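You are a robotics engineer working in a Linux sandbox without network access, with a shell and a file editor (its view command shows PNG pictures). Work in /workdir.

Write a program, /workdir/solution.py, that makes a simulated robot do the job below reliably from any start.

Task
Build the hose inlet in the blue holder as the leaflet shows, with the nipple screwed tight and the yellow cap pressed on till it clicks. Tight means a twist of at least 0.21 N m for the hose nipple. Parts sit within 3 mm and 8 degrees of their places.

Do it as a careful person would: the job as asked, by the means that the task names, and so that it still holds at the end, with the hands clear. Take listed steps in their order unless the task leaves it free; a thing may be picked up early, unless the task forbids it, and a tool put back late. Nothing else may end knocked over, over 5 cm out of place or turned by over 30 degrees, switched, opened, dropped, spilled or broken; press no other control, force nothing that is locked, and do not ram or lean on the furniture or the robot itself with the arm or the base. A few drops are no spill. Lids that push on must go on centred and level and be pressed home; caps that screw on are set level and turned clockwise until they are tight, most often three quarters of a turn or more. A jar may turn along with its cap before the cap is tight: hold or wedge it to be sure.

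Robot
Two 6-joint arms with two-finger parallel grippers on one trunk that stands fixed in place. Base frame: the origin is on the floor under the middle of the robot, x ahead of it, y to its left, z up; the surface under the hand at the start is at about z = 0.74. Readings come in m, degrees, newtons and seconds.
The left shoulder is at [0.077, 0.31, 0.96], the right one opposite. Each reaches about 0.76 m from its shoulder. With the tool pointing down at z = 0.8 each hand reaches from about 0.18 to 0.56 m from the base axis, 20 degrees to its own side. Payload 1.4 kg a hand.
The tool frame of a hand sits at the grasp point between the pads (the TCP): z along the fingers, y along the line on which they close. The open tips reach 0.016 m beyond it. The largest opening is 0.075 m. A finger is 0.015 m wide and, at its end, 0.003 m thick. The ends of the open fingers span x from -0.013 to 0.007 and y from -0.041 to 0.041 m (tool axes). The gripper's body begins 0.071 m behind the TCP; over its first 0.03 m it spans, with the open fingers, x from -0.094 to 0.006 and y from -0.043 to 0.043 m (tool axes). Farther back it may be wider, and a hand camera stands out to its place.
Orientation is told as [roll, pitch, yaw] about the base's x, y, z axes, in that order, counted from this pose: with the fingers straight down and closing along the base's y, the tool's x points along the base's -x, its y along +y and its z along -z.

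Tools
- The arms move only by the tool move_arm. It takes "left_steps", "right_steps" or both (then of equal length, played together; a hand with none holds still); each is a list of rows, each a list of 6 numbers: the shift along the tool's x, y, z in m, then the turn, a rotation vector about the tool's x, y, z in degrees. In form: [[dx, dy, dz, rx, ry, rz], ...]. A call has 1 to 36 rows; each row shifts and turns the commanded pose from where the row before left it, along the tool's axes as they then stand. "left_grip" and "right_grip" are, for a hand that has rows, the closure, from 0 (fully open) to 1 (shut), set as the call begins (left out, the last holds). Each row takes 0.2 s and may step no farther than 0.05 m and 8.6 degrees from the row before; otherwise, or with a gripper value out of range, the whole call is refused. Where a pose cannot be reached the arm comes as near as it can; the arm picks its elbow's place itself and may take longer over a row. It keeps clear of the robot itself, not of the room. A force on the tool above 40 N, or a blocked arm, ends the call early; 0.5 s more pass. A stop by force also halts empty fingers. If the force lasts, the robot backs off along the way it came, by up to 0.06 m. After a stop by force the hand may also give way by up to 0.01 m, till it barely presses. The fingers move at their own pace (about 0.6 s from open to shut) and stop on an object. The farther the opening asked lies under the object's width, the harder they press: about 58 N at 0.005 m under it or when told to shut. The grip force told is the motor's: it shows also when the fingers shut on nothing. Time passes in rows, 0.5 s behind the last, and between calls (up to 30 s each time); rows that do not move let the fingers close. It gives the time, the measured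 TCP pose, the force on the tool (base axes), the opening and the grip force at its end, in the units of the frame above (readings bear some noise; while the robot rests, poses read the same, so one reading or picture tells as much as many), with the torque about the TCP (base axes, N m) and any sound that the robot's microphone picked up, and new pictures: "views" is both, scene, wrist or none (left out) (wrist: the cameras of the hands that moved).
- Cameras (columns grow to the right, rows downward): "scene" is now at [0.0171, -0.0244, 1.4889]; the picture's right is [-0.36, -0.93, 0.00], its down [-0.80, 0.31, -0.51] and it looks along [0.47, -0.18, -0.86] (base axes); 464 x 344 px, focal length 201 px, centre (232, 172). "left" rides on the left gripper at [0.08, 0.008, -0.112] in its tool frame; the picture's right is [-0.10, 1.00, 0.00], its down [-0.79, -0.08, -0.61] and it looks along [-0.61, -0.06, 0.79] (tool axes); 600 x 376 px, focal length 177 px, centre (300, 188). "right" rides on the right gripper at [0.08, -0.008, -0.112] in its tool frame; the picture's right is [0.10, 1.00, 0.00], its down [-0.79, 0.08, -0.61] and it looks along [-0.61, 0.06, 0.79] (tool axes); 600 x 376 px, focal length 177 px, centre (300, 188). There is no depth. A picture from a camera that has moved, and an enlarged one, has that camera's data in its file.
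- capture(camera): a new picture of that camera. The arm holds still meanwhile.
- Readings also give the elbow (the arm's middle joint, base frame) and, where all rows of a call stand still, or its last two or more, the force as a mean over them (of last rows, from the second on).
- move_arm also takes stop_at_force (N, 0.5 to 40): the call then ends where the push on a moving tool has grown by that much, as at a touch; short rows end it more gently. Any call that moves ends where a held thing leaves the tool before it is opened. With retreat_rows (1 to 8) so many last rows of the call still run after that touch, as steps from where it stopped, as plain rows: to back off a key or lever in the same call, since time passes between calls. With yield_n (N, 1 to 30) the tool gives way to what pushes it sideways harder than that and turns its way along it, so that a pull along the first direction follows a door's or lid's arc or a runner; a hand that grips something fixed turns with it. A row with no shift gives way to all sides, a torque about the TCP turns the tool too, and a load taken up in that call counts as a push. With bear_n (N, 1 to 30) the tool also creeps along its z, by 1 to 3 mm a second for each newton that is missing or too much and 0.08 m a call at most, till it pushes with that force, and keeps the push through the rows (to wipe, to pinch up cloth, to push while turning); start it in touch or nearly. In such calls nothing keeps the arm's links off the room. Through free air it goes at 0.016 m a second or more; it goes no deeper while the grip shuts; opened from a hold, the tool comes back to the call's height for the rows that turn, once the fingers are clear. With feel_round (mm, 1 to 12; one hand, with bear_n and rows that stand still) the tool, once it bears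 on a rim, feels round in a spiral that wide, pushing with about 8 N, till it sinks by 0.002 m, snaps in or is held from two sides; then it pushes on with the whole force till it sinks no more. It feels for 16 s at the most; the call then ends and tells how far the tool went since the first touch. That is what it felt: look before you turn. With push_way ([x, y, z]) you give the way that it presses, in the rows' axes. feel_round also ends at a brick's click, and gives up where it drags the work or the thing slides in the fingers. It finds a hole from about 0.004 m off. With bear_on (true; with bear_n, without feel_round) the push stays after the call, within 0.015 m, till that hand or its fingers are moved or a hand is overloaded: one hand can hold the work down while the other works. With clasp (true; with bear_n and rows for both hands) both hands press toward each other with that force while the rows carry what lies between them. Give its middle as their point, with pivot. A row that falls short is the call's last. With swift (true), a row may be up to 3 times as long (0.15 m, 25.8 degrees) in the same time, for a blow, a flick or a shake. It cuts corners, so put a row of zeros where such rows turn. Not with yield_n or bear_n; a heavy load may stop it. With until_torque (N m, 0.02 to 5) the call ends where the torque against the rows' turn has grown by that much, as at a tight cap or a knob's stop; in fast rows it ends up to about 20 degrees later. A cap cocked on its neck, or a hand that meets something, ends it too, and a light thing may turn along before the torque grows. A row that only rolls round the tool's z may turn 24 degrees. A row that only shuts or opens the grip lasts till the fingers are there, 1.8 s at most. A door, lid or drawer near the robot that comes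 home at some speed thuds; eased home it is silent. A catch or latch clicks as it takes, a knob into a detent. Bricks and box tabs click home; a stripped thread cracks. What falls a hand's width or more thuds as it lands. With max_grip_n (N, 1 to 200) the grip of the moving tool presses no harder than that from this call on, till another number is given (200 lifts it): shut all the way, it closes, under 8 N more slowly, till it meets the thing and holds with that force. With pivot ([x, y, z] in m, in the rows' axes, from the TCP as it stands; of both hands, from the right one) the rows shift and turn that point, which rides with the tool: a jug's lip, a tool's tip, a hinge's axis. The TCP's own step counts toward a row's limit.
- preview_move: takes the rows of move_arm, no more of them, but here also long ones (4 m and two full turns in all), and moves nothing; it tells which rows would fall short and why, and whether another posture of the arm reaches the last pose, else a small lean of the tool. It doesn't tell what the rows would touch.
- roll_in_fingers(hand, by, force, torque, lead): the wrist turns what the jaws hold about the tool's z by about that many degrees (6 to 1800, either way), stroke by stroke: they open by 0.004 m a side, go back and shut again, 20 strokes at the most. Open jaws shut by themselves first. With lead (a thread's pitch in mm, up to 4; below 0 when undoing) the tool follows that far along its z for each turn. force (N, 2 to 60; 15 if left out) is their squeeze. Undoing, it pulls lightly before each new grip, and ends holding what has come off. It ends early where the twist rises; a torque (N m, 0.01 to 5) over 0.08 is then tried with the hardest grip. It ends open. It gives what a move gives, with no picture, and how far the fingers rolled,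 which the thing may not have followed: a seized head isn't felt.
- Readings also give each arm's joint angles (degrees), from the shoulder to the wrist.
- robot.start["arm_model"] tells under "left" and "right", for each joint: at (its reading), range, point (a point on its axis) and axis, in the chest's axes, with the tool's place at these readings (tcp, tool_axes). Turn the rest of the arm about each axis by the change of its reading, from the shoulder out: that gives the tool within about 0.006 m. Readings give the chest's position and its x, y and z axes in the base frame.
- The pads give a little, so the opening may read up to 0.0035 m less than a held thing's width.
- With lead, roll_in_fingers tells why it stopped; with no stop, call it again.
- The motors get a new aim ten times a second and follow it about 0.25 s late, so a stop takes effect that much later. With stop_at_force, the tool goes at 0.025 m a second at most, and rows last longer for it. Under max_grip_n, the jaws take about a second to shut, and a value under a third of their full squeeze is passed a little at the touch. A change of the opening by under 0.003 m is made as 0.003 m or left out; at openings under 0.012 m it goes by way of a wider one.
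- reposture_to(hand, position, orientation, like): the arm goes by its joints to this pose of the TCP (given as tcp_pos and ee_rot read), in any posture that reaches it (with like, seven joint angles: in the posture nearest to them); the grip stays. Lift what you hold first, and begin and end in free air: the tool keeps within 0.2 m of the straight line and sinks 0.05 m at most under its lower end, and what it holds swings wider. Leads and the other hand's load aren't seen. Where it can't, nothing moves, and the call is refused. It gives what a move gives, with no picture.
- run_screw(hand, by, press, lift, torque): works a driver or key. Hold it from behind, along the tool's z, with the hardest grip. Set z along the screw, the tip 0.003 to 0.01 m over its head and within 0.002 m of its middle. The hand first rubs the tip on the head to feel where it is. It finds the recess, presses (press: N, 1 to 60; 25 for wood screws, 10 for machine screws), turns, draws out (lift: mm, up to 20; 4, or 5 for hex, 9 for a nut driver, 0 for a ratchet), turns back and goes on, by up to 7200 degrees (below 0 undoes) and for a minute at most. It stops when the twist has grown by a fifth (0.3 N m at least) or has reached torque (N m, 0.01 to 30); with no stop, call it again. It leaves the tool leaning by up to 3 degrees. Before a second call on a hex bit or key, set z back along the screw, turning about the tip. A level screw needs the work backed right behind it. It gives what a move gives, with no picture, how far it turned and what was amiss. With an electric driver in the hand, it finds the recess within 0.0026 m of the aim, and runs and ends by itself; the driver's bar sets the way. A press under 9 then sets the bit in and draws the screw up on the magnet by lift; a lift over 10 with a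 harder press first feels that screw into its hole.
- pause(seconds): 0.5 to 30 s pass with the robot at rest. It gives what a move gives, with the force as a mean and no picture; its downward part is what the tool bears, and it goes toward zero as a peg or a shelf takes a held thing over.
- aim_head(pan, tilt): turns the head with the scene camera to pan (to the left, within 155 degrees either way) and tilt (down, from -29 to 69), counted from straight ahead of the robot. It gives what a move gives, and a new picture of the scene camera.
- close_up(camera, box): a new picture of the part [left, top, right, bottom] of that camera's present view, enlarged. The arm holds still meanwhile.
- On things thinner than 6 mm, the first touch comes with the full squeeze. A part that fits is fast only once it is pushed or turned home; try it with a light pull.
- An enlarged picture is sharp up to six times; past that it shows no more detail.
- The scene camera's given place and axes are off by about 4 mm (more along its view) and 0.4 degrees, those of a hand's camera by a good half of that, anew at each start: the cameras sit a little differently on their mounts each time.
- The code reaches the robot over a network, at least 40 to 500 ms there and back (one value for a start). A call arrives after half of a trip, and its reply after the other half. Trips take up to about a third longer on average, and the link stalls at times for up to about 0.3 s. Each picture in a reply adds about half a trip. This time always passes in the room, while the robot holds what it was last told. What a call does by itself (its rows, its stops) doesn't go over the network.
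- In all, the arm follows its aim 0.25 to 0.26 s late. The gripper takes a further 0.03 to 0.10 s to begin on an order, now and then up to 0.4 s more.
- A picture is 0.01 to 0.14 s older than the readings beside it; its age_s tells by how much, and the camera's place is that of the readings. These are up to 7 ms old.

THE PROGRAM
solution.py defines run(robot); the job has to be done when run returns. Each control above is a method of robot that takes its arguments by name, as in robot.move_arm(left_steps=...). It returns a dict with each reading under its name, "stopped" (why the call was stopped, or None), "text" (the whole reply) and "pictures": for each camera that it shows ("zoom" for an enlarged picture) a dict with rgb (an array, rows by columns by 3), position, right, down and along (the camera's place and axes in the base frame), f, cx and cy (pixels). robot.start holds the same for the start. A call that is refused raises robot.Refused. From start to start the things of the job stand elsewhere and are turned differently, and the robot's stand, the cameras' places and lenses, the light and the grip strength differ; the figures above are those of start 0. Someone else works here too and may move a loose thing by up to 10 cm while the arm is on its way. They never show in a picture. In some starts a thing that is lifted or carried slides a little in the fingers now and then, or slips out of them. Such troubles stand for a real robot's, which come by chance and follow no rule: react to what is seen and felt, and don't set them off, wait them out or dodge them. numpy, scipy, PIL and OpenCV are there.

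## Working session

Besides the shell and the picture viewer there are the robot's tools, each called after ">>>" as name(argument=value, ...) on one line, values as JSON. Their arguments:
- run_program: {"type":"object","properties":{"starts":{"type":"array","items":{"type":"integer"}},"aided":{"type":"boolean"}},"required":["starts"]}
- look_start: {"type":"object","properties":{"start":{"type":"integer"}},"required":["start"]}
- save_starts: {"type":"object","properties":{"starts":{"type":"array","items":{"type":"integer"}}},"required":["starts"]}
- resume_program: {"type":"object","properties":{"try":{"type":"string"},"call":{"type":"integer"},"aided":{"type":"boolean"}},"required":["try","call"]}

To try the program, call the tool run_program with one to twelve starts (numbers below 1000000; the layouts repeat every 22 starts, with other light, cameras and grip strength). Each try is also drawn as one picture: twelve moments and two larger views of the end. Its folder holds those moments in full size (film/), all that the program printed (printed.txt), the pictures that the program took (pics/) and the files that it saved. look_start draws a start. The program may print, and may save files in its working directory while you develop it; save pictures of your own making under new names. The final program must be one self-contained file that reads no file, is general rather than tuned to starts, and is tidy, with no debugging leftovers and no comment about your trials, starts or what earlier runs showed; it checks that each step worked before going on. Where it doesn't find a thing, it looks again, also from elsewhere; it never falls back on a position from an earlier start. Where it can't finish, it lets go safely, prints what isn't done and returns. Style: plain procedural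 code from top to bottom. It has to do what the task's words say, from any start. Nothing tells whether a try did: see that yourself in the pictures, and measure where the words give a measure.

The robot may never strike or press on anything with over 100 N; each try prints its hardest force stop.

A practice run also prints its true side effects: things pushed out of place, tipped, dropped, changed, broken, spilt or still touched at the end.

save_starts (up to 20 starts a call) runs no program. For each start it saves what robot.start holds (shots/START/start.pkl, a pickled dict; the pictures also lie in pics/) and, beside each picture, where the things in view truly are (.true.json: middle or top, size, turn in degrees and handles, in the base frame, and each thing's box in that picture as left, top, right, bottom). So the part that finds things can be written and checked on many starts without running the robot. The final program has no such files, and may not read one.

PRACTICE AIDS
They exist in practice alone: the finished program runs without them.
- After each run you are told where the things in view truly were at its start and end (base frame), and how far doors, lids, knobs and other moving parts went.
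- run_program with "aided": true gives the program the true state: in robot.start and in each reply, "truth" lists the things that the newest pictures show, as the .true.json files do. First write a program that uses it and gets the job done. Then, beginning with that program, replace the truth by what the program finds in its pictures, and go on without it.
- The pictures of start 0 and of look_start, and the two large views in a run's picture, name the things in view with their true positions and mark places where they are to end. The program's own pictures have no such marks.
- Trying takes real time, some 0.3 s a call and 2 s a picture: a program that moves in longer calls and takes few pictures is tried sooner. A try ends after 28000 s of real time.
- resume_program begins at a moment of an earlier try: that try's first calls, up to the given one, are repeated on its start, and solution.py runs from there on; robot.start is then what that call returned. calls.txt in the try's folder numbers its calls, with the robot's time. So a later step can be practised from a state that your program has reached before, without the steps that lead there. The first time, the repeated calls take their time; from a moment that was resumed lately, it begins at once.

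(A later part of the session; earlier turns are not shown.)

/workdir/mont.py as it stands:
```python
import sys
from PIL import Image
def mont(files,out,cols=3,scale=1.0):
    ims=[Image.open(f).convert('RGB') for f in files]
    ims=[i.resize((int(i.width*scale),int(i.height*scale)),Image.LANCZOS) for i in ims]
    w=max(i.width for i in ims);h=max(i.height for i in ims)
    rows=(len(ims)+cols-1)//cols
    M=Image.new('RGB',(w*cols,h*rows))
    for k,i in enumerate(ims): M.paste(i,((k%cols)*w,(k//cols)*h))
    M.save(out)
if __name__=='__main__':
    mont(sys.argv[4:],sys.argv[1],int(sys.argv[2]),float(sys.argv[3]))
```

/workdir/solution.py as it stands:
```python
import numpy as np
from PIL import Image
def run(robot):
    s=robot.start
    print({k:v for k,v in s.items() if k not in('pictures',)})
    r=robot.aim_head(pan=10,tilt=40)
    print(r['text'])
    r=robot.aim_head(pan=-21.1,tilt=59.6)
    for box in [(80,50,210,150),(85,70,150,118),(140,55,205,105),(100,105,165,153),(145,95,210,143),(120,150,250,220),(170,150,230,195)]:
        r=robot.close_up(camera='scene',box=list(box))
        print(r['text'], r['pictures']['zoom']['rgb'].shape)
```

View /tmp/m.png

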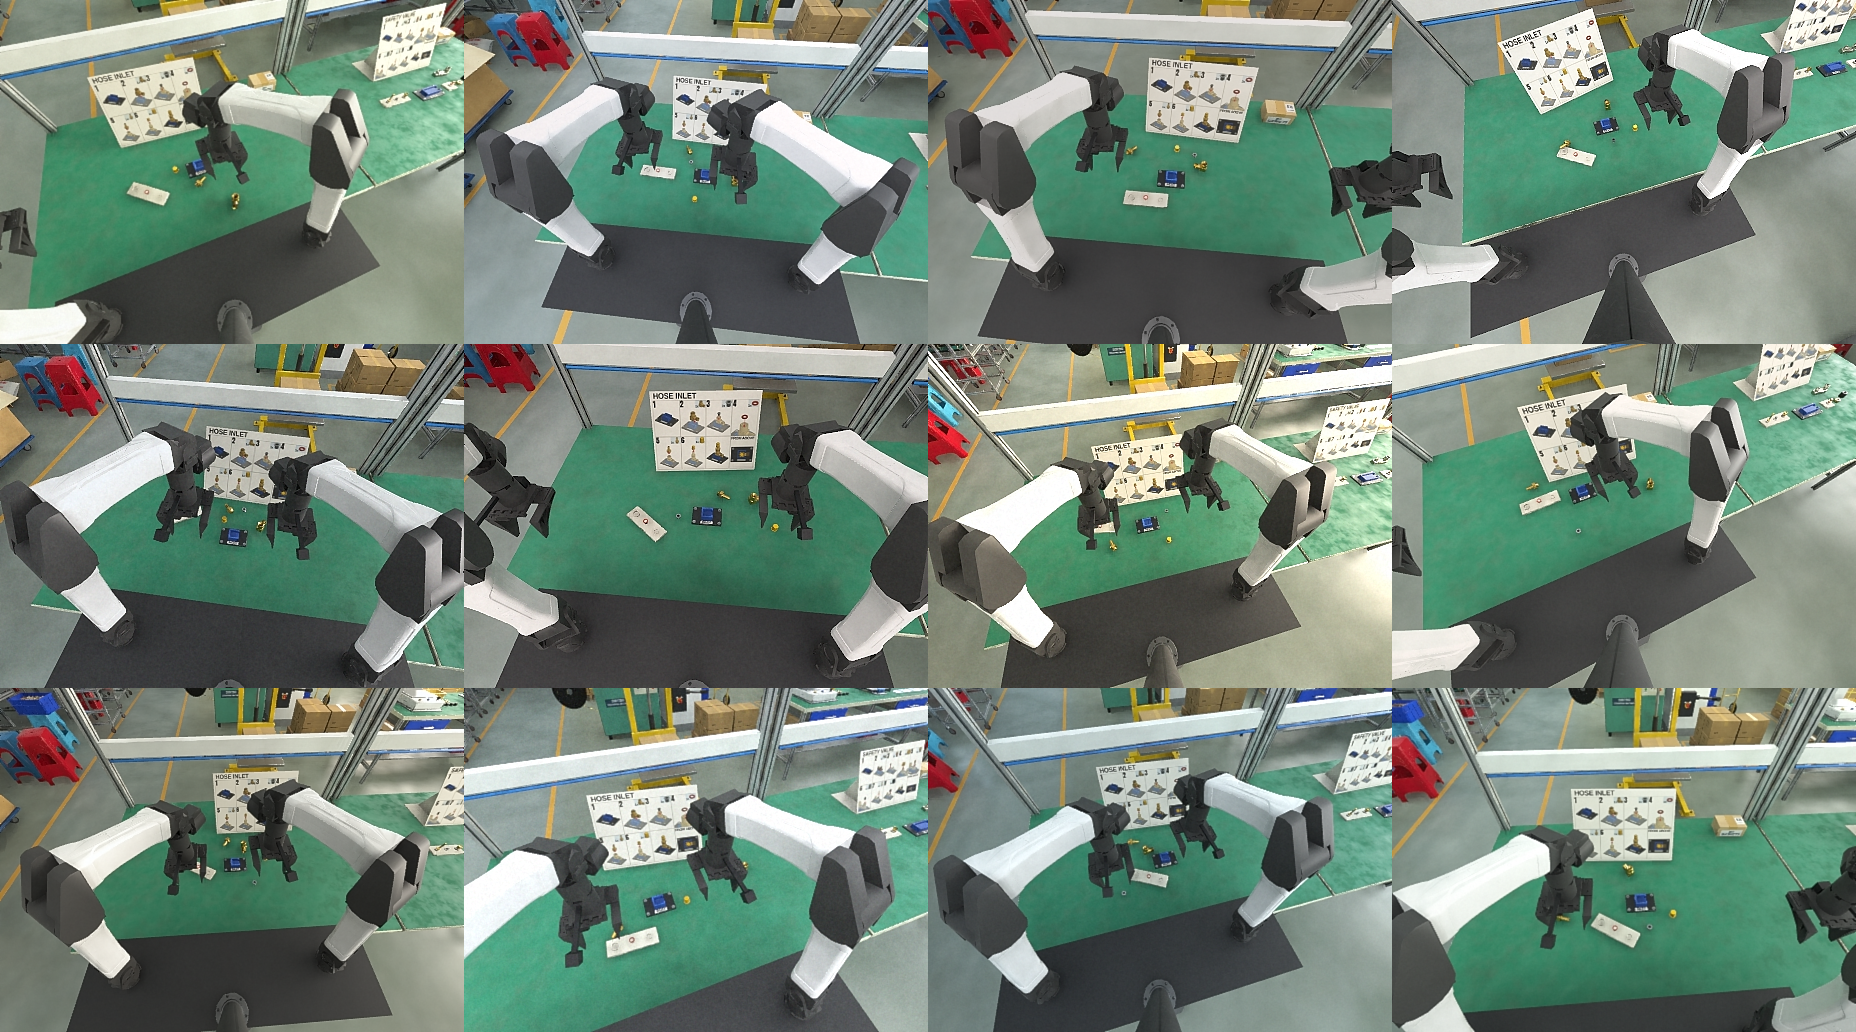

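```bash
mkdir -p /workdir/dev; cd /workdir; cat > dev/base.py <<'E'
import numpy as np, pickle, time, os
from scipy.spatial.transform import Rotation as Rot
np.set_printoptions(precision=4,suppress=True,linewidth=200)
R0=np.diag([-1.,1.,-1.])
def rot_of(rpy): return Rot.from_euler('xyz',rpy,degrees=True).as_matrix()@R0
def rpy_of(R): return Rot.from_matrix(R@R0).as_euler('xyz',degrees=True)
def pose(r,h): return np.array(r[h+'_tcp_pos']),rot_of(r[h+'_ee_rot'])
def rows_to(p0,Ra,p1,Rb,step=0.04,ang=7.0):
    rv=Rot.from_matrix(Ra.T@Rb).as_rotvec()
    n=max(1,int(np.ceil(np.linalg.norm(p1-p0)/step)),int(np.ceil(np.degrees(np.linalg.norm(rv))/ang)))
    rows=[];R=Ra
    for i in range(n):
        rows.append([*map(float,R.T@(p1-p0)/n),*map(float,np.degrees(rv)/n)])
        R=R@Rot.from_rotvec(rv/n).as_matrix()
    return rows
class Log:
    def __init__(s,robot):
        s.r=robot;s.log=[('start',{},robot.start)];s.start=robot.start;s.Refused=robot.Refused
    def __getattr__(s,n):
        f=getattr(s.r,n)
        def g(**k):
            r=f(**k); s.log.append((n,k,r)); return r
        return g
    def save(s): pickle.dump(s.log,open('log.pkl','wb'))
CMD={}
def go(robot,h,p,R,step=0.04,ang=7.0,**k):
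    rows=rows_to(*CMD[h],np.array(p,float),R,step,ang)
    while rows:
        r=robot.move_arm(**{h+'_steps':rows[:36]},**k); rows=rows[36:]
    CMD[h]=(np.array(p,float),R)
    q,Q=pose(r,h)
    print(h,'t',r['t'],'cmd',np.array(p),rpy_of(R).round(1),'err mm',((q-p)*1000).round(1),np.degrees(Rot.from_matrix(Q@R.T).as_rotvec()).round(2),'F',r[h+'_wrist_force'],r['stopped'])
    return r
E
cat dev/base.py > solution.py; cat >> solution.py <<'E'
def run(robot):
    print(os.getcwd(), os.listdir('.'))
    robot=Log(robot)
    try: main(robot)
    finally: robot.save()
def main(robot):
    s=robot.start
    for h in('left','right'): CMD[h]=pose(s,h)
    h='right'
    for i in range(3): r=go(robot,h,*CMD[h])
    r=go(robot,h,[0.25,-0.5,0.97],rot_of([0,0,-30]))
    print(r['text'])
    r=robot.aim_head(pan=0,tilt=58)
    r=robot.close_up(camera='scene',box=[130,90,330,240])
    r=go(robot,h,[0.40,-0.15,0.85],rot_of([0,0,0]),views='wrist')
    for i in range(3): r=go(robot,h,*CMD[h])
    for d in ([1,0,0],[0,1,0],[0,0,1],[-1,0,0],[0,-1,0],[0,0,-1]):
        for i in range(6): r=go(robot,h,CMD[h][0]+np.array(d)*0.002,CMD[h][1])
    r=go(robot,h,[0.48,-0.06,0.82],rot_of([0,0,0]),views='both')
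    robot.close_up(camera='right',box=[200,90,400,215])
    print(robot.preview_move(right_steps=[[-0.2,0,0,0,0,0]])['text'])
    print(robot.preview_move(right_steps=[[-0.2,0,0,0,0,0]]).keys())
E
```

```text
(no output)
```

>>> run_program(starts=[0], aided=true)

```text
start 0: the program ran to its end; ended at 42 s after 50 calls; force stops 0; side effects: none; picture: runs/003_start0/film.png
truly, at the start (base frame, m): inlet elbow middle [0.29, -0.135, 0.761], turned 155.0 degrees; mesh strainer middle [0.514, -0.152, 0.747], turned 26.0 degrees; fibre gasket middle [0.456, 0.179, 0.761], turned -129.0 degrees; hose nipple middle [0.426, -0.035, 0.753], turned 34.0 degrees; dust cap middle [0.523, 0.05, 0.75], turned -175.0 degrees; inlet parts board middle [0.456, 0.179, 0.751], turned -129.0 degrees
truly, at the end (base frame, m): inlet elbow middle [0.29, -0.135, 0.761], turned 155.0 degrees; mesh strainer middle [0.514, -0.152, 0.747], turned 26.0 degrees; fibre gasket middle [0.456, 0.179, 0.761], turned -129.0 degrees; hose nipple middle [0.426, -0.035, 0.753], turned 34.0 degrees; dust cap middle [0.523, 0.05, 0.75], turned -175.0 degrees; inlet parts board middle [0.456, 0.179, 0.751], turned -129.0 degrees; leaflet middle [0.822, 0.044, 0.873], turned -93.0 degrees
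mm [-0.9 -1.  -3.4] [-0.1  0.3  0.1] F [-1.9, -0.9, -0.8] None
right t 26.3 cmd [ 0.41  -0.138  0.862] [0. 0. 0.] err mm [-0.2 -0.4 -1.9] [-0.   0.1  0.2] F [3.2, 0.4, 0.7] None
right t 27.1 cmd [ 0.408 -0.138  0.862] [0. 0. 0.] err mm [ 0.2 -0.8 -2.2] [-0.   0.2  0.2] F [2.2, 1.5, -1.0] None
right t 27.9 cmd [ 0.406 -0.138  0.862] [0. 0. 0.] err mm [ 0.3  0.1 -2.3] [-0.1  0.2  0.2] F [1.4, -0.4, -0.6] None
right t 28.6 cmd [ 0.404 -0.138  0.862] [0. 0. 0.] err mm [ 0.3 -0.7 -1.9] [-0.   0.2  0.2] F [4.3, 1.5, -0.3] None
right t 29.4 cmd [ 0.402 -0.138  0.862] [0. 0. 0.] err mm [ 0.5 -0.2 -2.3] [-0.   0.1  0.2] F [4.0, 1.3, -0.5] None
right t 30.2 cmd [ 0.4   -0.138  0.862] [0. 0. 0.] err mm [ 0.1  0.5 -1.9] [-0.   0.2  0.2] F [0.9, 0.4, 1.5] None
right t 31.0 cmd [ 0.4   -0.14   0.862] [0. 0. 0.] err mm [-0.3  0.4 -2.2] [-0.1  0.2  0.1] F [3.0, 0.8, 0.0] None
right t 31.8 cmd [ 0.4   -0.142  0.862] [0. 0. 0.] err mm [-0.7  1.9 -2.7] [-0.1  0.2  0.1] F [1.1, 0.7, -0.3] None
right t 32.6 cmd [ 0.4   -0.144  0.862] [0. 0. 0.] err mm [-0.6  2.2 -2.3] [-0.1  0.2  0.1] F [1.8, 0.4, 0.2] None
right t 33.5 cmd [ 0.4   -0.146  0.862] [0. 0. 0.] err mm [-0.3  1.9 -2. ] [-0.1  0.2  0.1] F [1.0, 0.1, -0.1] None
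right t 34.3 cmd [ 0.4   -0.148  0.862] [0. 0. 0.] err mm [-0.5  1.6 -1.8] [-0.   0.1  0.1] F [2.4, 1.5, -0.1] None
right t 35.0 cmd [ 0.4   -0.15   0.862] [0. 0. 0.] err mm [-0.1  1.7 -1.7] [-0.   0.1  0.1] F [0.8, -0.2, -1.0] None
right t 35.8 cmd [ 0.4  -0.15  0.86] [0. 0. 0.] err mm [ 0.3  1.8 -0.3] [0.  0.  0.1] F [0.6, -1.5, -0.3] None
right t 36.6 cmd [ 0.4   -0.15   0.858] [0. 0. 0.] err mm [-0.6  1.1 -0.5] [-0.   0.1  0.1] F [0.9, 0.0, 0.5] None
right t 37.4 cmd [ 0.4   -0.15   0.856] [0. 0. 0.] err mm [-0.4  0.8  0.1] [ 0.1 -0.1  0.1] F [2.4, 0.6, 0.6] None
right t 38.2 cmd [ 0.4   -0.15   0.854] [0. 0. 0.] err mm [0.7 1.2 1.5] [ 0.1 -0.3  0.1] F [-0.4, 0.2, 0.5] None
right t 39.0 cmd [ 0.4   -0.15   0.852] [0. 0. 0.] err mm [0.7 1.  2. ] [ 0.2 -0.4  0.1] F [1.8, 2.4, -0.3] None
right t 39.7 cmd [ 0.4  -0.15  0.85] [0. 0. 0.] err mm [-0.1  1.2  1.7] [ 0.1 -0.3  0.1] F [1.2, 0.9, 0.0] None
right t 41.1 cmd [ 0.48 -0.06  0.82] [0. 0. 0.] err mm [-3.8 -1.6 -1.1] [-0.3  0.8  0.2] F [-3.6, -1.9, -0.1] None
right hand would fall short: row 1 (row 1: joint 4 at its end (1 is at the shoulder); short by 0.195 m and 0.0 degrees; no clear posture reaches the last pose from here)
dict_keys(['stopped', 'text', 'right hand would fall short', 'truth', 'pictures'])
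```

```bash
cd /workdir; head -60 runs/003_start0/printed.txt | cut -c1-200; ls runs/003_start0 runs/003_start0/pics; python3 mont.py /tmp/m.png 3 1 runs/003_start0/pics/00[1-9]*.png
```

```text
/workdir/runs/003_start0 ['.link', 'solution.py', 'printed.txt', 'pics']
right t 0.8 cmd [ 0.3111 -0.1212  0.9659] [-0.4  0.   0.1] err mm [0.  0.1 0. ] [-0.   0.   0.1] F [-0.1, -0.1, 0.9] None
right t 1.6 cmd [ 0.3111 -0.1212  0.9659] [-0.4  0.   0.1] err mm [0.  0.1 0. ] [-0.   0.   0.1] F [0.3, 0.7, 0.6] None
right t 2.3 cmd [ 0.3111 -0.1212  0.9659] [-0.4  0.   0.1] err mm [0.  0.1 0. ] [-0.   0.   0.1] F [0.4, -0.3, -0.3] None
right t 4.9 cmd [ 0.25 -0.5   0.97] [  0.   0. -30.] err mm [-0.9  0.   0. ] [-0.32 -0.16 -0.1 ] F [-1.9, 2.2, -1.3] None
t: 4.9
left_tcp_pos: [0.2697, 0.4526, 0.9658]
left_ee_rot: [0.7, 0.1, 0.1]
left_wrist_force: [0.0, -0.3, -0.2]
left_moment: [-0.03, 0.01, 0.0]
left_finger_gap: 0.075
left_gripper_force: 0.1
left_joint angles: [-30.7, 5.0, 0.0, 102.6, 72.1, 90.6, -30.6]
left_elbow: [0.0969, 0.322, 1.2229]
right_tcp_pos: [0.2491, -0.5, 0.97]
right_ee_rot: [-0.2, -0.3, -30.1]
right_wrist_force: [-1.9, 2.2, -1.3]
right_moment: [-0.02, -0.03, -0.02]
right_finger_gap: 0.075
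right_gripper_force: 0.1
right_joint angles: [-44.3, 9.6, 0.0, 96.4, 73.7, 90.1, -14.2]
right_elbow: [0.1061, -0.3449, 1.2199]
right joints allow a turn about the tool's z of: [140.0, -100.0]
chest position: [0.0001, 0.0001, 0.96]
chest axes: [[1.0, 0.0, 0.0], [0.0, 1.0, 0.0], [0.0, 0.0, 1.0]]
head pan, tilt: [-21.1, 59.6]
right t 9.0 cmd [ 0.4  -0.15  0.85] [0. 0. 0.] err mm [-0.3  0.   1.1] [ 0.1 -0.3  0.4] F [-3.7, -1.4, -0.2] None
right t 9.8 cmd [ 0.4  -0.15  0.85] [0. 0. 0.] err mm [0.1 0.  1.4] [ 0.1 -0.3  0.3] F [-0.8, 0.0, 0.1] None
right t 10.6 cmd [ 0.4  -0.15  0.85] [0. 0. 0.] err mm [0.1 0.  1.4] [ 0.1 -0.3  0.3] F [-0.4, -1.0, 0.3] None
right t 11.4 cmd [ 0.4  -0.15  0.85] [0. 0. 0.] err mm [0.1 0.1 1.4] [ 0.2 -0.3  0.3] F [-0.3, -0.8, -0.7] None
right t 12.2 cmd [ 0.402 -0.15   0.85 ] [0. 0. 0.] err mm [-0.3  0.5  1.2] [ 0.1 -0.3  0.3] F [-1.1, 0.3, 0.1] None
right t 13.0 cmd [ 0.404 -0.15   0.85 ] [0. 0. 0.] err mm [-0.3  1.   1.4] [ 0.1 -0.3  0.3] F [-0.7, -0.2, -0.1] None
right t 13.8 cmd [ 0.406 -0.15   0.85 ] [0. 0. 0.] err mm [-0.3  1.2  1.2] [ 0.1 -0.3  0.2] F [-1.9, -1.5, -0.1] None
right t 14.5 cmd [ 0.408 -0.15   0.85 ] [0. 0. 0.] err mm [-0.7  1.2  1.3] [ 0.1 -0.3  0.1] F [-1.3, -0.5, 0.1] None
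right t 15.3 cmd [ 0.41 -0.15  0.85] [0. 0. 0.] err mm [-0.7  1.8  1.2] [ 0.2 -0.4  0.1] F [-1.4, -0.3, 0.6] None
right t 16.1 cmd [ 0.412 -0.15   0.85 ] [0. 0. 0.] err mm [-0.   1.5  1.1] [ 0.1 -0.3  0.1] F [-1.6, -0.1, -0.1] None
right t 16.9 cmd [ 0.412 -0.148  0.85 ] [0. 0. 0.] err mm [-0.   0.4  1.1] [ 0.1 -0.3  0.1] F [-0.8, -1.7, 0.3] None
right t 17.7 cmd [ 0.412 -0.146  0.85 ] [0. 0. 0.] err mm [-0.  -0.4  1.2] [ 0.1 -0.3  0.1] F [-0.6, -0.7, -0.1] None
right t 18.4 cmd [ 0.412 -0.144  0.85 ] [0. 0. 0.] err mm [-0.  -0.5  1.3] [ 0.2 -0.4  0.2] F [-1.5, -0.5, 0.2] None
right t 19.2 cmd [ 0.412 -0.142  0.85 ] [0. 0. 0.] err mm [-0.  -0.1  1. ] [ 0.1 -0.3  0.2] F [-1.5, -0.7, 0.8] None
right t 20.0 cmd [ 0.412 -0.14   0.85 ] [0. 0. 0.] err mm [-0.   0.3  1. ] [ 0.1 -0.3  0.2] F [-1.2, -0.6, 0.2] None
right t 20.8 cmd [ 0.412 -0.138  0.85 ] [0. 0. 0.] err mm [-0.3  0.5  1.4] [ 0.1 -0.3  0.2] F [-2.1, -0.8, 0.4] None
right t 21.6 cmd [ 0.412 -0.138  0.852] [0. 0. 0.] err mm [-0.9 -0.2 -0.4] [ 0.1 -0.1  0.2] F [-0.6, -0.7, 0.1] None
right t 22.4 cmd [ 0.412 -0.138  0.854] [0. 0. 0.] err mm [0.3 0.7 0.1] [ 0.1 -0.3  0.2] F [-0.7, -0.8, 0.1] None
right t 23.2 cmd [ 0.412 -0.138  0.856] [0. 0. 0.] err mm [ 0.5 -0.5 -0.4] [ 0.1 -0.2  0.1] F [2.2, 0.2, 0.4] None
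right t 23.9 cmd [ 0.412 -0.138  0.858] [0. 0. 0.] err mm [-0.4 -0.3 -2.1] [0.  0.  0.2] F [-0.2, 0.2, 0.0] None
right t 24.7 cmd [ 0.412 -0.138  0.86 ] [0. 0. 0.] err mm [-1.4 -0.5 -2.6] [-0.1  0.3  0.2] F [0.8, -0.9, -0.2] None
right t 25.5 cmd [ 0.412 -0.138  0.862] [0. 0. 0.] err mm [-0.9 -1.  -3.4] [-0.1  0.3  0.1] F [-1.9, -0.9, -0.8] None
right t 26.3 cmd [ 0.41  -0.138  0.862] [0. 0. 0.] err mm [-0.2 -0.4 -1.9] [-0.   0.1  0.2] F [3.2, 0.4, 0.7] None
right t 27.1 cmd [ 0.408 -0.138  0.862] [0. 0. 0.] err mm [ 0.2 -0.8 -2.2] [-0.   0.2  0.2] F [2.2, 1.5, -1.0] None
right t 27.9 cmd [ 0.406 -0.138  0.862] [0. 0. 0.] err mm [ 0.3  0.1 -2.3] [-0.1  0.2  0.2] F [1.4, -0.4, -0.6] None
right t 28.6 cmd [ 0.404 -0.138  0.862] [0. 0. 0.] err mm [ 0.3 -0.7 -1.9] [-0.   0.2  0.2] F [4.3, 1.5, -0.3] None
right t 29.4 cmd [ 0.402 -0.138  0.862] [0. 0. 0.] err mm [ 0.5 -0.2 -2.3] [-0.   0.1  0.2] F [4.0, 1.3, -0.5] None
right t 30.2 cmd [ 0.4   -0.138  0.862] [0. 0. 0.] err mm [ 0.1  0.5 -1.9] [-0.   0.2  0.2] F [0.9, 0.4, 1.5] None
right t 31.0 cmd [ 0.4   -0.14   0.862] [0. 0. 0.] err mm [-0.3  0.4 -2.2] [-0.1  0.2  0.1] F [3.0, 0.8, 0.0] None
right t 31.8 cmd [ 0.4   -0.142  0.862] [0. 0. 0.] err mm [-0.7  1.9 -2.7] [-0.1  0.2  0.1] F [1.1, 0.7, -0.3] None
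right t 32.6 cmd [ 0.4   -0.144  0.862] [0. 0. 0.] err mm [-0.6  2.2 -2.3] [-0.1  0.2  0.1] F [1.8, 0.4, 0.2] None
right t 33.5 cmd [ 0.4   -0.146  0.862] [0. 0. 0.] err mm [-0.3  1.9 -2. ] [-0.1  0.2  0.1] F [1.0, 0.1, -0.1] None
right t 34.3 cmd [ 0.4   -0.148  0.862] [0. 0. 0.] err mm [-0.5  1.6 -1.8] [-0.   0.1  0.1] F [2.4, 1.5, -0.1] None
right t 35.0 cmd [ 0.4   -0.15   0.862] [0. 0. 0.] err mm [-0.1  1.7 -1.7] [-0.   0.1  0.1] F [0.8, -0.2, -1.0] None
runs/003_start0:
calls.txt
film
film.png
log.pkl
pics
printed.txt
solution.py

runs/003_start0/pics:
000_left.json
000_left.png
000_right.json
000_right.png
000_scene.json
000_scene.png
005_scene.json
005_scene.png
006_zoom.json
006_zoom.png
007_right.json
007_right.png
053_right.json
053_right.png
053_scene.json
053_scene.png
054_zoom.json
054_zoom.png
```

View /tmp/m.png

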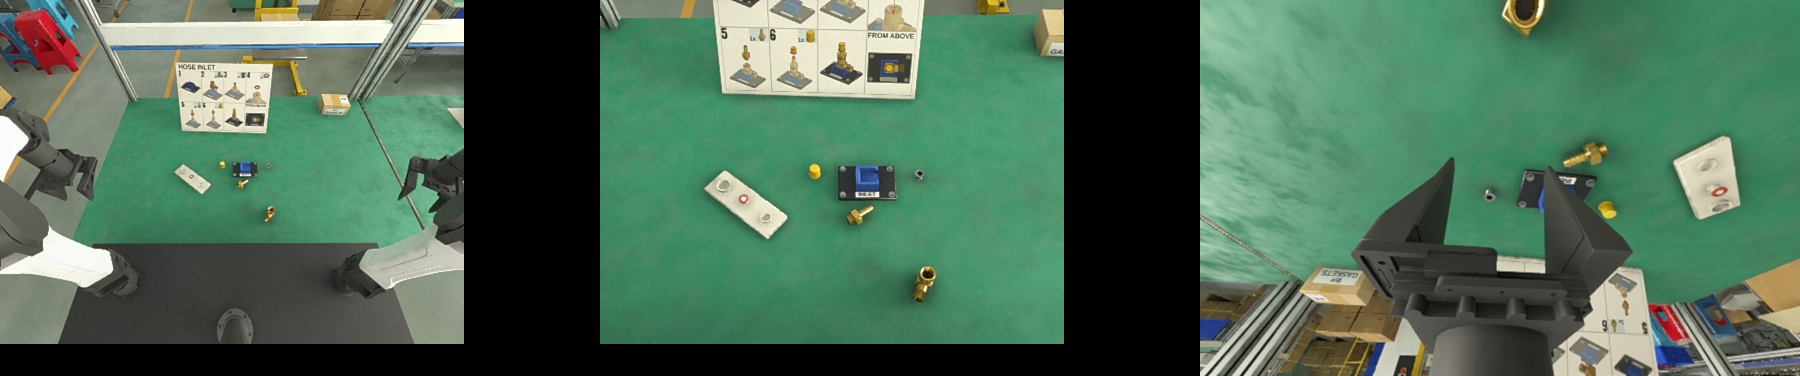

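```bash
cd /workdir; cat >> dev/base.py <<'E'
def project(pic,P):
    d=np.asarray(P,float)-np.array(pic['position'])
    z=d@np.array(pic['along'])
    return np.stack([pic['cx']+pic['f']*(d@np.array(pic['right']))/z,pic['cy']+pic['f']*(d@np.array(pic['down']))/z],-1)
def zoom(robot,cam,pic,P,w):
    u,v=project(pic,P); H,W=pic['rgb'].shape[:2]; h=w*H/W
    u=min(max(u,w/2),W-w/2); v=min(max(v,h/2),H-h/2)
    return robot.close_up(camera=cam,box=[int(u-w/2),int(v-h/2),int(u+w/2),int(v+h/2)])['pictures']['zoom']
def run(robot):
    robot=Log(robot)
    for h in('left','right'): CMD[h]=pose(robot.start,h)
    try: main(robot)
    finally: robot.save()
E
cat dev/base.py > solution.py; cat >> solution.py <<'E'
def look(robot,h,P,rpy,back,w,side=0):
    R=rot_of(rpy)
    p=np.array(P)-R@np.array([side,0,back])
    r=go(robot,h,p,R,views='wrist')
    zoom(robot,h,r['pictures'][h],P,w)
def main(robot):
    h='right'
    H=[0.50,-0.05,0.755]
    look(robot,h,H,[0,0,0],0.06,260,0.05)
    look(robot,h,H,[0,0,0],0.045,240,0.0)
    look(robot,h,H,[0,0,80],0.045,240,0.0)
    look(robot,h,H,[0,0,-60],0.045,240,0.0)
    look(robot,h,[0.514,-0.152,0.747],[0,0,0],0.04,100)
    look(robot,h,[0.514,-0.152,0.747],[0,-30,0],0.04,100)
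    look(robot,h,[0.426,-0.035,0.753],[0,0,-56],0.06,130,0.06)
    look(robot,h,[0.426,-0.035,0.753],[0,0,34],0.06,130,0.0)
    look(robot,h,[0.29,-0.135,0.761],[0,0,65],0.06,160,0.06)
    look(robot,h,[0.29,-0.135,0.761],[0,0,65],0.06,160,0.0)
    look(robot,h,[0.29,-0.135,0.761],[0,-30,65],0.06,160,0.0)
    look(robot,h,[0.29,-0.135,0.761],[0,-30,-25],0.06,160,0.0)
    go(robot,h,[0.25,-0.5,0.97],rot_of([0,0,-30]))
    h='left'
    look(robot,h,[0.456,0.179,0.761],[0,0,-39],0.06,330,0.05)
    look(robot,h,[0.456,0.179,0.761],[0,0,-39],0.04,100,0.0)
    look(robot,h,[0.456,0.179,0.761],[0,-35,-39],0.04,100,0.0)
    look(robot,h,[0.456,0.179,0.761],[0,-35,-39],0.04,400,0.0)
    look(robot,h,[0.523,0.05,0.75],[0,-30,-30],0.04,100,0.0)
    go(robot,h,[0.25,0.5,0.97],rot_of([0,0,30]))
    r=robot.aim_head(pan=0,tilt=50)
    pic=r['pictures']['scene']
    zoom(robot,'scene',pic,[0.77,-0.11,0.80],60)
    zoom(robot,'scene',pic,[0.85,-0.11,0.90],60)
    zoom(robot,'scene',pic,H,70)
E
```

```text
(no output)
```

>>> run_program(starts=[0], aided=true)

```text
start 0: the program ran to its end; ended at 44 s after 40 calls; force stops 0; side effects: none; picture: runs/004_start0/film.png
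truly, at the start (base frame, m): inlet elbow middle [0.29, -0.135, 0.761], turned 155.0 degrees; mesh strainer middle [0.514, -0.152, 0.747], turned 26.0 degrees; fibre gasket middle [0.456, 0.179, 0.761], turned -129.0 degrees; hose nipple middle [0.426, -0.035, 0.753], turned 34.0 degrees; dust cap middle [0.523, 0.05, 0.75], turned -175.0 degrees; inlet parts board middle [0.456, 0.179, 0.751], turned -129.0 degrees
truly, at the end (base frame, m): inlet elbow middle [0.29, -0.135, 0.761], turned 155.0 degrees; mesh strainer middle [0.514, -0.152, 0.747], turned 26.0 degrees; hose nipple middle [0.426, -0.035, 0.753], turned 34.0 degrees; dust cap middle [0.523, 0.05, 0.75], turned -175.0 degrees; inlet parts board middle [0.456, 0.179, 0.751], turned -129.0 degrees
right t 1.8 cmd [ 0.55  -0.05   0.815] [0. 0. 0.] err mm [-74.1 -22.6  41.4] [-0.6  0.9  0. ] F [-3.3, -0.8, -0.1] None
right t 2.9 cmd [ 0.5  -0.05  0.8 ] [0. 0. 0.] err mm [-67.  -20.6  42.1] [ 0.4 -1.2  0.1] F [1.5, 0.7, -0.1] None
right t 6.0 cmd [ 0.5  -0.05  0.8 ] [ 0.  0. 80.] err mm [-71.1 -21.6  42. ] [-0.3   0.05 -0.2 ] F [-2.7, -2.4, -0.2] None
right t 11.2 cmd [ 0.5  -0.05  0.8 ] [  0.   0. -60.] err mm [-71.8 -20.5  41.2] [-0.22 -0.01  0.2 ] F [3.6, 1.5, 0.0] None
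right t 13.8 cmd [ 0.514 -0.152  0.787] [0. 0. 0.] err mm [-69.6 -20.1  45.9] [ 0.  -0.7  0. ] F [1.7, 0.8, 0.4] None
right t 15.5 cmd [ 0.494  -0.152   0.7816] [  0. -30.   0.] err mm [-70.5 -21.6  42.3] [-0.   0.  -0.1] F [-0.8, -0.2, -0.9] None
right t 18.0 cmd [ 0.4596 -0.0847  0.813 ] [  0.   0. -56.] err mm [-70.3 -21.   42.9] [-0.22 -0.39  0.3 ] F [1.7, 0.5, 0.0] None
right t 21.4 cmd [ 0.426 -0.035  0.813] [ 0.  0. 34.] err mm [-70.7 -21.7  44. ] [ 0.22 -0.33 -0.2 ] F [0.5, 1.6, 0.4] None
right t 23.1 cmd [ 0.3154 -0.0806  0.821 ] [ 0.  0. 65.] err mm [-70.  -21.7  42. ] [-0.13 -0.05 -0.2 ] F [1.4, 1.4, 0.6] None
right t 24.2 cmd [ 0.29  -0.135  0.821] [ 0.  0. 65.] err mm [-71.  -20.1  41.6] [-0.04 -0.09  0.  ] F [1.8, 2.6, -0.4] None
right t 26.0 cmd [ 0.2773 -0.1622  0.813 ] [  0. -30.  65.] err mm [-69.6 -19.9  43.4] [-0.56 -0.03  0.05] F [0.6, 0.6, 0.2] None
right t 27.3 cmd [ 0.2628 -0.1223  0.813 ] [ -0. -30. -25.] err mm [-56.8 -55.   43.4] [-0.17  0.29 78.65] F [0.4, -0.8, -0.6] None
right t 30.2 cmd [ 0.25 -0.5   0.97] [  0.   0. -30.] err mm [239.4 256.1   9.8] [ 0.88 -7.01 79.49] F [-4.9, -1.7, -2.4] None
left t 33.0 cmd [0.4949 0.1475 0.821 ] [  0.   0. -39.] err mm [-0.3  2.   1.8] [ 0.08 -0.06  0.3 ] F [-7.1, 2.5, -1.0] None
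left t 34.1 cmd [0.456 0.179 0.801] [  0.   0. -39.] err mm [ 1.2  0.1 -1.3] [ 0.08 -0.06  0.2 ] F [3.7, -0.8, -0.7] None
left t 36.4 cmd [0.4382 0.1934 0.7938] [  0. -35. -39.] err mm [-0.6  1.  -0.7] [0.25 0.31 0.2 ] F [2.4, -0.4, -1.5] None
left t 37.3 cmd [0.4382 0.1934 0.7938] [  0. -35. -39.] err mm [-0.6  0.6 -0.9] [0.25 0.31 0.2 ] F [0.6, 0.5, -0.3] None
left t 38.8 cmd [0.5057 0.06   0.7846] [ -0. -30. -30.] err mm [-1.7  1.1  1.7] [-0.15 -0.26 -0.  ] F [-3.5, 2.7, -1.3] None
left t 42.4 cmd [0.25 0.5  0.97] [ 0.  0. 30.] err mm [-0.7  0.   0.9] [-0.14  0.04  0.2 ] F [-1.0, -2.8, -0.9] None
```

```bash
cd /workdir; python3 - <<'E'
import pickle
L=pickle.load(open('runs/004_start0/log.pkl','rb'))
for i in (1,21,23,25):
    n,k,r=L[i]; print(i,n,[l for l in r['text'].split('\n') if not l.startswith(('left','chest','head'))])
E
python3 mont.py /tmp/m.png 3 1 $(ls runs/004_start0/pics/*zoom.png | tail -8)
```

```text
1 move_arm ['t: 1.8', 'right_tcp_pos: [0.4759, -0.0726, 0.8564]', 'right_ee_rot: [-0.6, 0.9, 0.0]', 'right_wrist_force: [-3.3, -0.8, -0.1]', 'right_moment: [-0.04, -0.01, -0.04]', 'right_finger_gap: 0.075', 'right_gripper_force: 0.0', 'right_joint angles: [26.4, 72.0, 0.0, 19.3, 89.7, 90.2, 26.4]', 'right_elbow: [0.3032, -0.18, 1.042]', 'right hand out of reach, approached as far as the arm can: row 6 (row 6: joint 4 at its end (1 is at the shoulder); short by 0.013 m and 0.0 degrees)', "right joints allow a turn about the tool's z of: [90.0, 0.0]"]
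21 move_arm ['t: 26.0', 'right_tcp_pos: [0.2077, -0.1821, 0.8564]', 'right_ee_rot: [-0.3, -29.5, 65.2]', 'right_wrist_force: [0.6, 0.6, 0.2]', 'right_moment: [-0.02, 0.03, -0.06]', 'right_finger_gap: 0.075', 'right_gripper_force: 0.1', 'right_joint angles: [31.4, -30.3, 0.0, 157.0, 28.0, 74.3, -30.2]', 'right_elbow: [-0.0372, -0.3591, 1.1881]', "right joints allow a turn about the tool's z of: [10.0, 0.0]"]
23 move_arm ['t: 27.3', 'right_tcp_pos: [0.206, -0.1773, 0.8564]', 'right_ee_rot: [-0.1, -29.7, 53.7]', 'right_wrist_force: [0.4, -0.8, -0.6]', 'right_moment: [0.04, 0.01, 0.0]', 'right_finger_gap: 0.075', 'right_gripper_force: 0.0', 'right_joint angles: [36.1, -32.2, 0.0, 158.2, 25.4, 81.5, -15.5]', 'right_elbow: [-0.0371, -0.371, 1.1829]', "right hand out of reach, approached as far as the arm can: row 3 (row 3: the arm would meet the robot's body; short by 0.003 m and 7.0 degrees)", "right joints allow a turn about the tool's z of: [0.0, 0.0]"]
25 move_arm ['t: 30.2', 'right_tcp_pos: [0.4894, -0.2439, 0.9798]', 'right_ee_rot: [-0.3, -6.5, 49.6]', 'right_wrist_force: [-4.9, -1.7, -2.4]', 'right_moment: [0.03, -0.02, 0.02]', 'right_finger_gap: 0.075', 'right_gripper_force: 0.0', 'right_joint angles: [9.7, 43.9, 0.0, 42.9, 88.0, 86.1, -39.8]', 'right_elbow: [0.2601, -0.2659, 1.1499]', 'right hand out of reach, approached as far as the arm can: row 9 (row 9: joint 4 at its end (1 is at the shoulder); short by 0.018 m and 1.0 degrees)', "right joints allow a turn about the tool's z of: [0.0, -70.0]"]
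```

View /tmp/m.png

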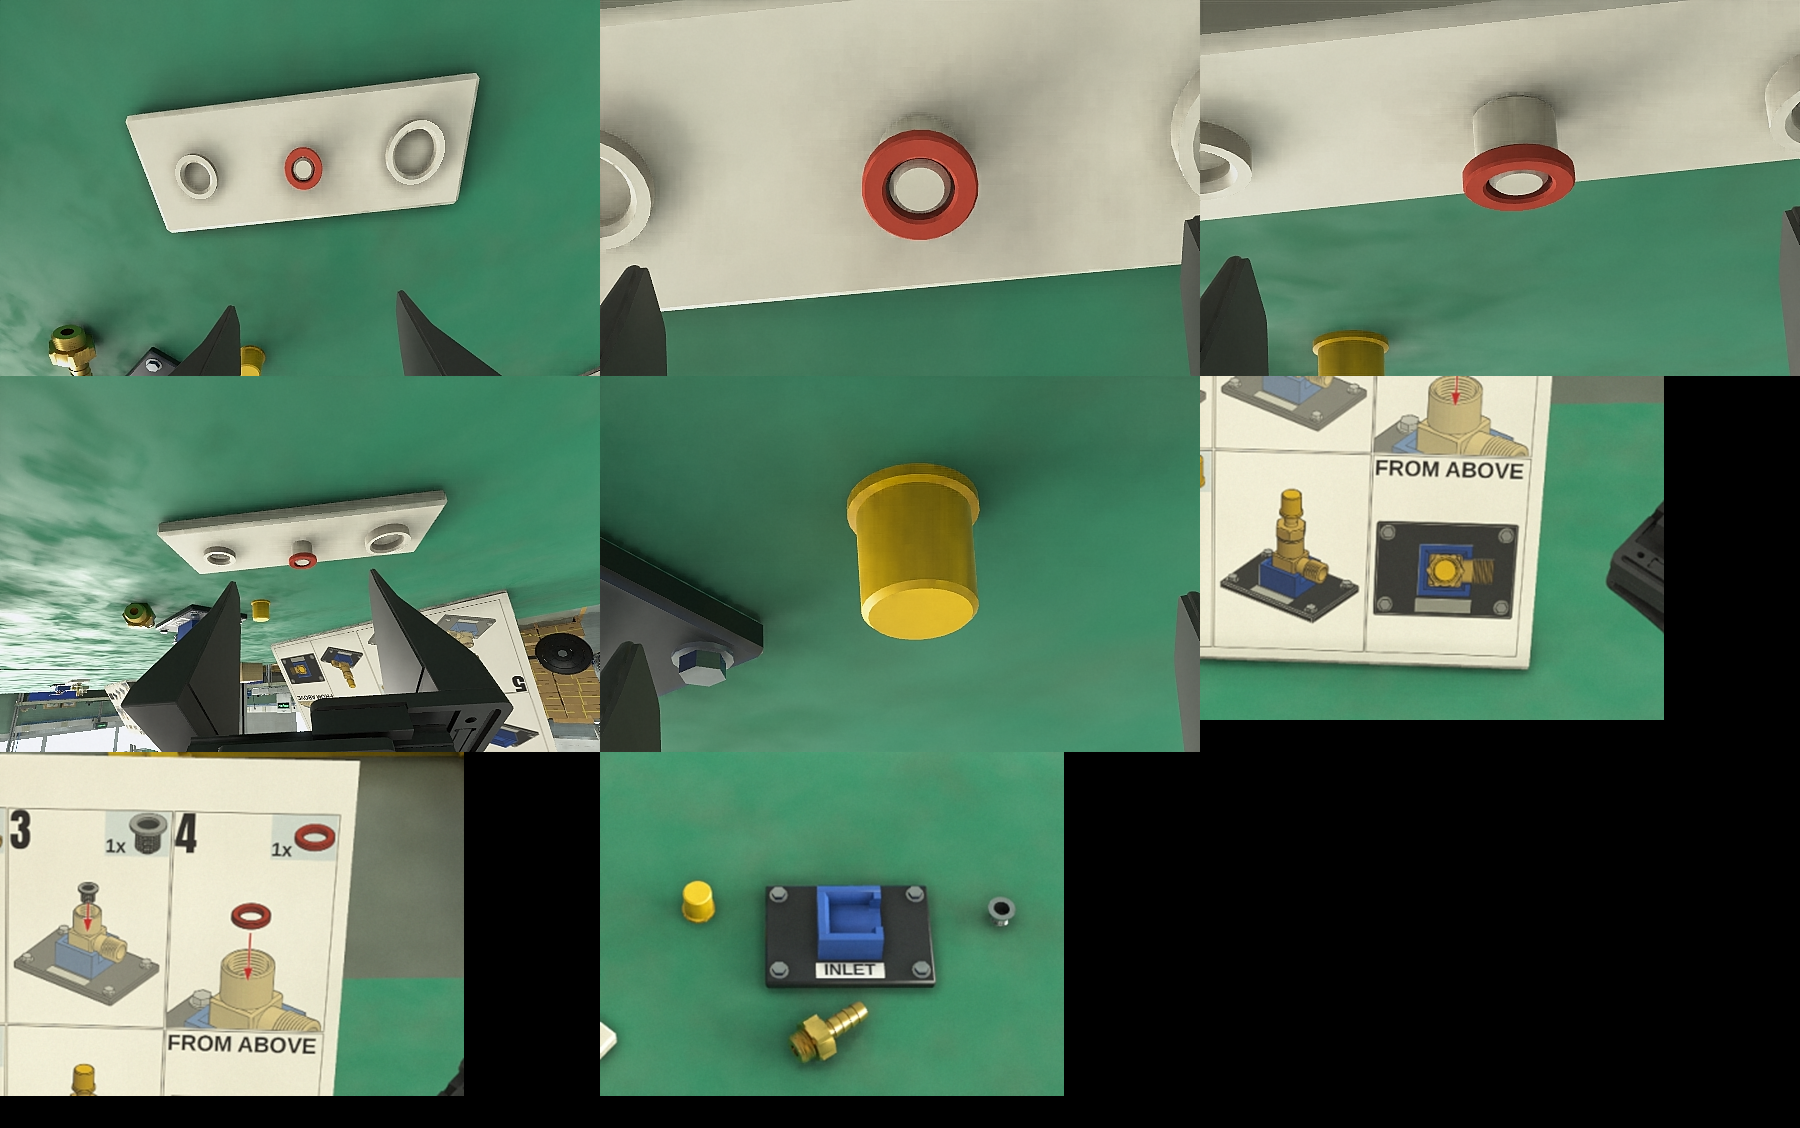

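```bash
cd /workdir; cat > dev/kin.py <<'E'
SIDE={'left':1.0,'right':-1.0}
LOW=np.array([-148,-88,2,-88,2,-118.]); HIGH=np.array([173,118,175,88,178,118.])
def Rax(axis,deg): return Rot.from_rotvec(np.radians(deg)*np.asarray(axis,float)).as_matrix()
L1,L2,L3,L4,OFF,BEND=0.264,0.2522,0.074,0.166,0.044,13.75
def fk(h,q):
    s=SIDE[h]
    R=Rax([0,0,1],-s*q[0]); p=np.array([0.06,0.3*s,0.96])+R@[0.02,0,0]
    R=R@Rax([0,1,0],q[1]); p=p+R@[0,0,L1]
    R=R@Rax([0,1,0],q[2]); p=p+R@Rax([0,1,0],-BEND)@[0,0,L2]
    R=R@Rax([0,1,0],q[3]); p=p+R@[0,0,L3]
    R=R@Rax([1,0,0],-s*(q[4]-90))@Rax([0,0,1],-s*q[5])
    return p+R@[OFF,0,L4],R
def ik(h,p,R):
    s=SIDE[h]
    w=p-R@[OFF,0,L4]-[0.06,0.3*s,0.96]
    az=np.degrees(np.arctan2(w[1],w[0])); A=Rax([0,0,1],az)
    M=A.T@R; w=A.T@w
    pitch=np.degrees(np.arctan2(M[0,2],M[2,2]))%360
    lean=-np.degrees(np.arcsin(np.clip(M[1,2],-1,1)))
    N=(Rax([0,1,0],pitch)@Rax([1,0,0],lean)).T@M
    roll=np.degrees(np.arctan2(N[1,0],N[0,0]))
    x=w[0]-0.02-L3*np.sin(np.radians(pitch)); z=w[2]-L3*np.cos(np.radians(pitch))
    c=(x*x+z*z-L1*L1-L2*L2)/(2*L1*L2)
    if abs(c)>1: return None
    b=np.arccos(c)
    q2=np.degrees(np.arctan2(x,z)-np.arctan2(L2*np.sin(b),L1+L2*np.cos(b))); q3=np.degrees(b)+BEND
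    return np.array([-s*az,q2,q3,pitch-q2-q3,90-s*lean,-s*roll])
def joints(r,h): return np.delete(np.array(r[h+'_joint angles']),2)
E
cat dev/base.py dev/kin.py > /tmp/k.py; cat >> /tmp/k.py <<'E'
import glob
for f in ['runs/004_start0/log.pkl']:
    L=pickle.load(open(f,'rb'))
    for n,k,r in L:
        if n!='move_arm': continue
        h='left' if 'left_steps' in k else 'right'
        q=joints(r,h); p,R=pose(r,h); a,A=fk(h,q)
        print(h,q,((a-p)*1000).round(1),np.degrees(Rot.from_matrix(A@R.T).as_rotvec()).round(2),(ik(h,p,R)-q).round(1))
for s in range(20):
    st=pickle.load(open(f'shots/{s}/start.pkl','rb')); print(s,st['chest position'],st['pictures']['scene']['position'],st['arm_model']['right']['point'][0])
E
python3 /tmp/k.py
```

```text
right [26.4 72.  19.3 89.7 90.2 26.4] [0.  0.3 0.2] [-0.02 -0.09 -0.  ] [-0.   0.3 -0.5  0.3 -0.1 -0. ]
right [28.9 50.1 64.2 64.4 90.2 28.8] [-0.1  0.   0.2] [ 0.05 -0.04 -0.01] [ 0.   0.1 -0.1  0.1  0.  -0. ]
right [ 35.8  48.8  66.8  64.6  90.2 -44. ] [ 0.5 -0.4  0.3] [ 0.02 -0.01  0.  ] [ 0.1 -0.   0.1 -0.1  0.   0.1]
right [26.2 41.4 80.  58.7 90.2 86. ] [-0.2 -0.2  0.2] [-0.    0.02  0.  ] [ 0.   0.1 -0.1 -0.   0.   0. ]
right [16.7 44.1 77.2 58.1 90.2 16.7] [-0.4 -0.1  0.2] [-0.02  0.07 -0.  ] [-0.   0.  -0.  -0.1  0.  -0. ]
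right [ 21.7  19.4 121.9  10.5 100.6  19.1] [-0.4  0.5  0.4] [0.08 0.03 0.05] [-0.   0.1 -0.  -0.1  0.1 -0. ]
right [24.2 29.9 95.3 54.5 90.3 79.9] [-0.2  0.1  0.5] [ 0.07 -0.01 -0.  ] [-0.   0.1 -0.  -0.   0.1 -0. ]
right [38.9 38.1 81.9 59.7 90.1  5.2] [ 0.  -0.3 -0.1] [-0.11  0.04 -0.1 ] [ 0.  -0.1  0.1 -0.1 -0.1 -0.1]
right [ 49.3  14.8 115.3  50.   90.1 -15.5] [ 0.2 -0.4  0.4] [-0.01  0.04 -0.  ] [ 0.1  0.   0.  -0.1  0.   0.1]
right [ 46.2   3.2 129.1  47.6  90.1 -18.8] [0.3 0.3 0.4] [ 0.05 -0.05 -0.  ] [-0.   0.   0.1 -0.  -0.  -0. ]
right [ 31.4 -30.3 157.   28.   74.3 -30.2] [-0.3 -0.2  0.1] [0.02 0.05 0.04] [ 0.1  0.1  0.  -0.2  0.1  0.1]
right [ 36.1 -32.2 158.2  25.4  81.5 -15.5] [ 0.2 -0.1  0.6] [-0.02 -0.08  0.08] [ 0.   0.1  0.1 -0.2 -0.   0.1]
right [  9.7  43.9  42.9  88.   86.1 -39.8] [-0.2  0.2  0.4] [-0.04 -0.03  0.09] [-0.1  0.1 -0.1 -0.  -0.   0. ]
left [ 20.8  60.8  48.7  70.4  90.  -17.8] [ 0.1 -0.2  0.7] [-0.11 -0.03  0.1 ] [ 0.   0.1  0.1 -0.   0.1 -0.1]
left [ 19.   49.5  75.4  54.9  90.1 -19.7] [ 0.5 -0.   0.6] [-0.05 -0.16  0.1 ] [ 0.   0.1 -0.   0.1 -0.  -0.1]
left [ 11.7  24.  126.4  -1.9  75.  -22.8] [-0.4  0.4 -0.1] [-0.01  0.07  0.03] [ 0.1  0.  -0.1 -0.   0.   0. ]
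left [ 11.8  24.  126.4  -2.   75.  -22.8] [-0.2  0.1  0.3] [-0.03 -0.03 -0.07] [ 0.   0.1 -0.1 -0.   0.1  0.1]
left [28.1 44.7 90.4 14.6 89.1 -1.6] [0.1 0.2 0.7] [ 0.02 -0.03  0.06] [ 0.   0.1  0.  -0.1 -0.1 -0. ]
left [-44.4  10.1  95.7  74.3  89.9 -14.2] [0.  0.1 0. ] [-0.   -0.03  0.  ] [0. 0. 0. 0. 0. 0.]
0 [0.0001, 0.0001, 0.96] [ 0.0171 -0.0244  1.4889] [0.06, -0.3, -0.0409]
1 [-0.0, 0.0001, 0.9602] [0.0218 0.0066 1.4893] [0.06, -0.3, -0.0409]
2 [-0.0, 0.0001, 0.9599] [0.0228 0.0054 1.4903] [0.06, -0.3, -0.0409]
3 [-0.0001, 0.0001, 0.96] [ 0.0099 -0.0173  1.4806] [0.06, -0.3, -0.0409]
4 [0.0002, -0.0001, 0.9599] [0.026  0.0093 1.4944] [0.06, -0.3, -0.0409]
5 [-0.0, -0.0001, 0.96] [0.0239 0.0058 1.4916] [0.06, -0.3, -0.0409]
6 [0.0001, 0.0, 0.9598] [ 0.0217 -0.0165  1.491 ] [0.06, -0.3, -0.0409]
7 [-0.0, -0.0, 0.9601] [ 0.0105 -0.0246  1.4832] [0.06, -0.3, -0.0409]
8 [-0.0002, -0.0001, 0.96] [ 0.025  -0.0044  1.4927] [0.06, -0.3, -0.0409]
9 [0.0001, 0.0002, 0.9599] [ 0.0289 -0.0253  1.5031] [0.06, -0.3, -0.0409]
10 [-0.0, -0.0001, 0.9598] [ 0.0206 -0.0168  1.49  ] [0.06, -0.3, -0.0409]
11 [-0.0001, -0.0001, 0.9601] [ 0.0336 -0.005   1.5041] [0.06, -0.3, -0.0409]
12 [0.0001, 0.0, 0.96] [ 0.0154 -0.0241  1.4872] [0.06, -0.3, -0.0409]
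13 [-0.0001, -0.0001, 0.9599] [ 0.0191 -0.0079  1.4868] [0.06, -0.3, -0.0409]
14 [-0.0001, -0.0002, 0.96] [0.018  0.0013 1.4853] [0.06, -0.3, -0.0409]
15 [0.0001, 0.0001, 0.9601] [0.022  0.0027 1.4893] [0.06, -0.3, -0.0409]
16 [-0.0001, 0.0, 0.96] [ 0.0213 -0.018   1.491 ] [0.06, -0.3, -0.0409]
17 [0.0001, -0.0, 0.9601] [ 0.0154 -0.0409  1.4958] [0.06, -0.3, -0.0409]
18 [-0.0001, 0.0002, 0.9601] [ 0.0262 -0.013   1.4953] [0.06, -0.3, -0.0409]
19 [0.0001, 0.0, 0.96] [ 0.0291 -0.0209  1.4995] [0.06, -0.3, -0.0409]
```

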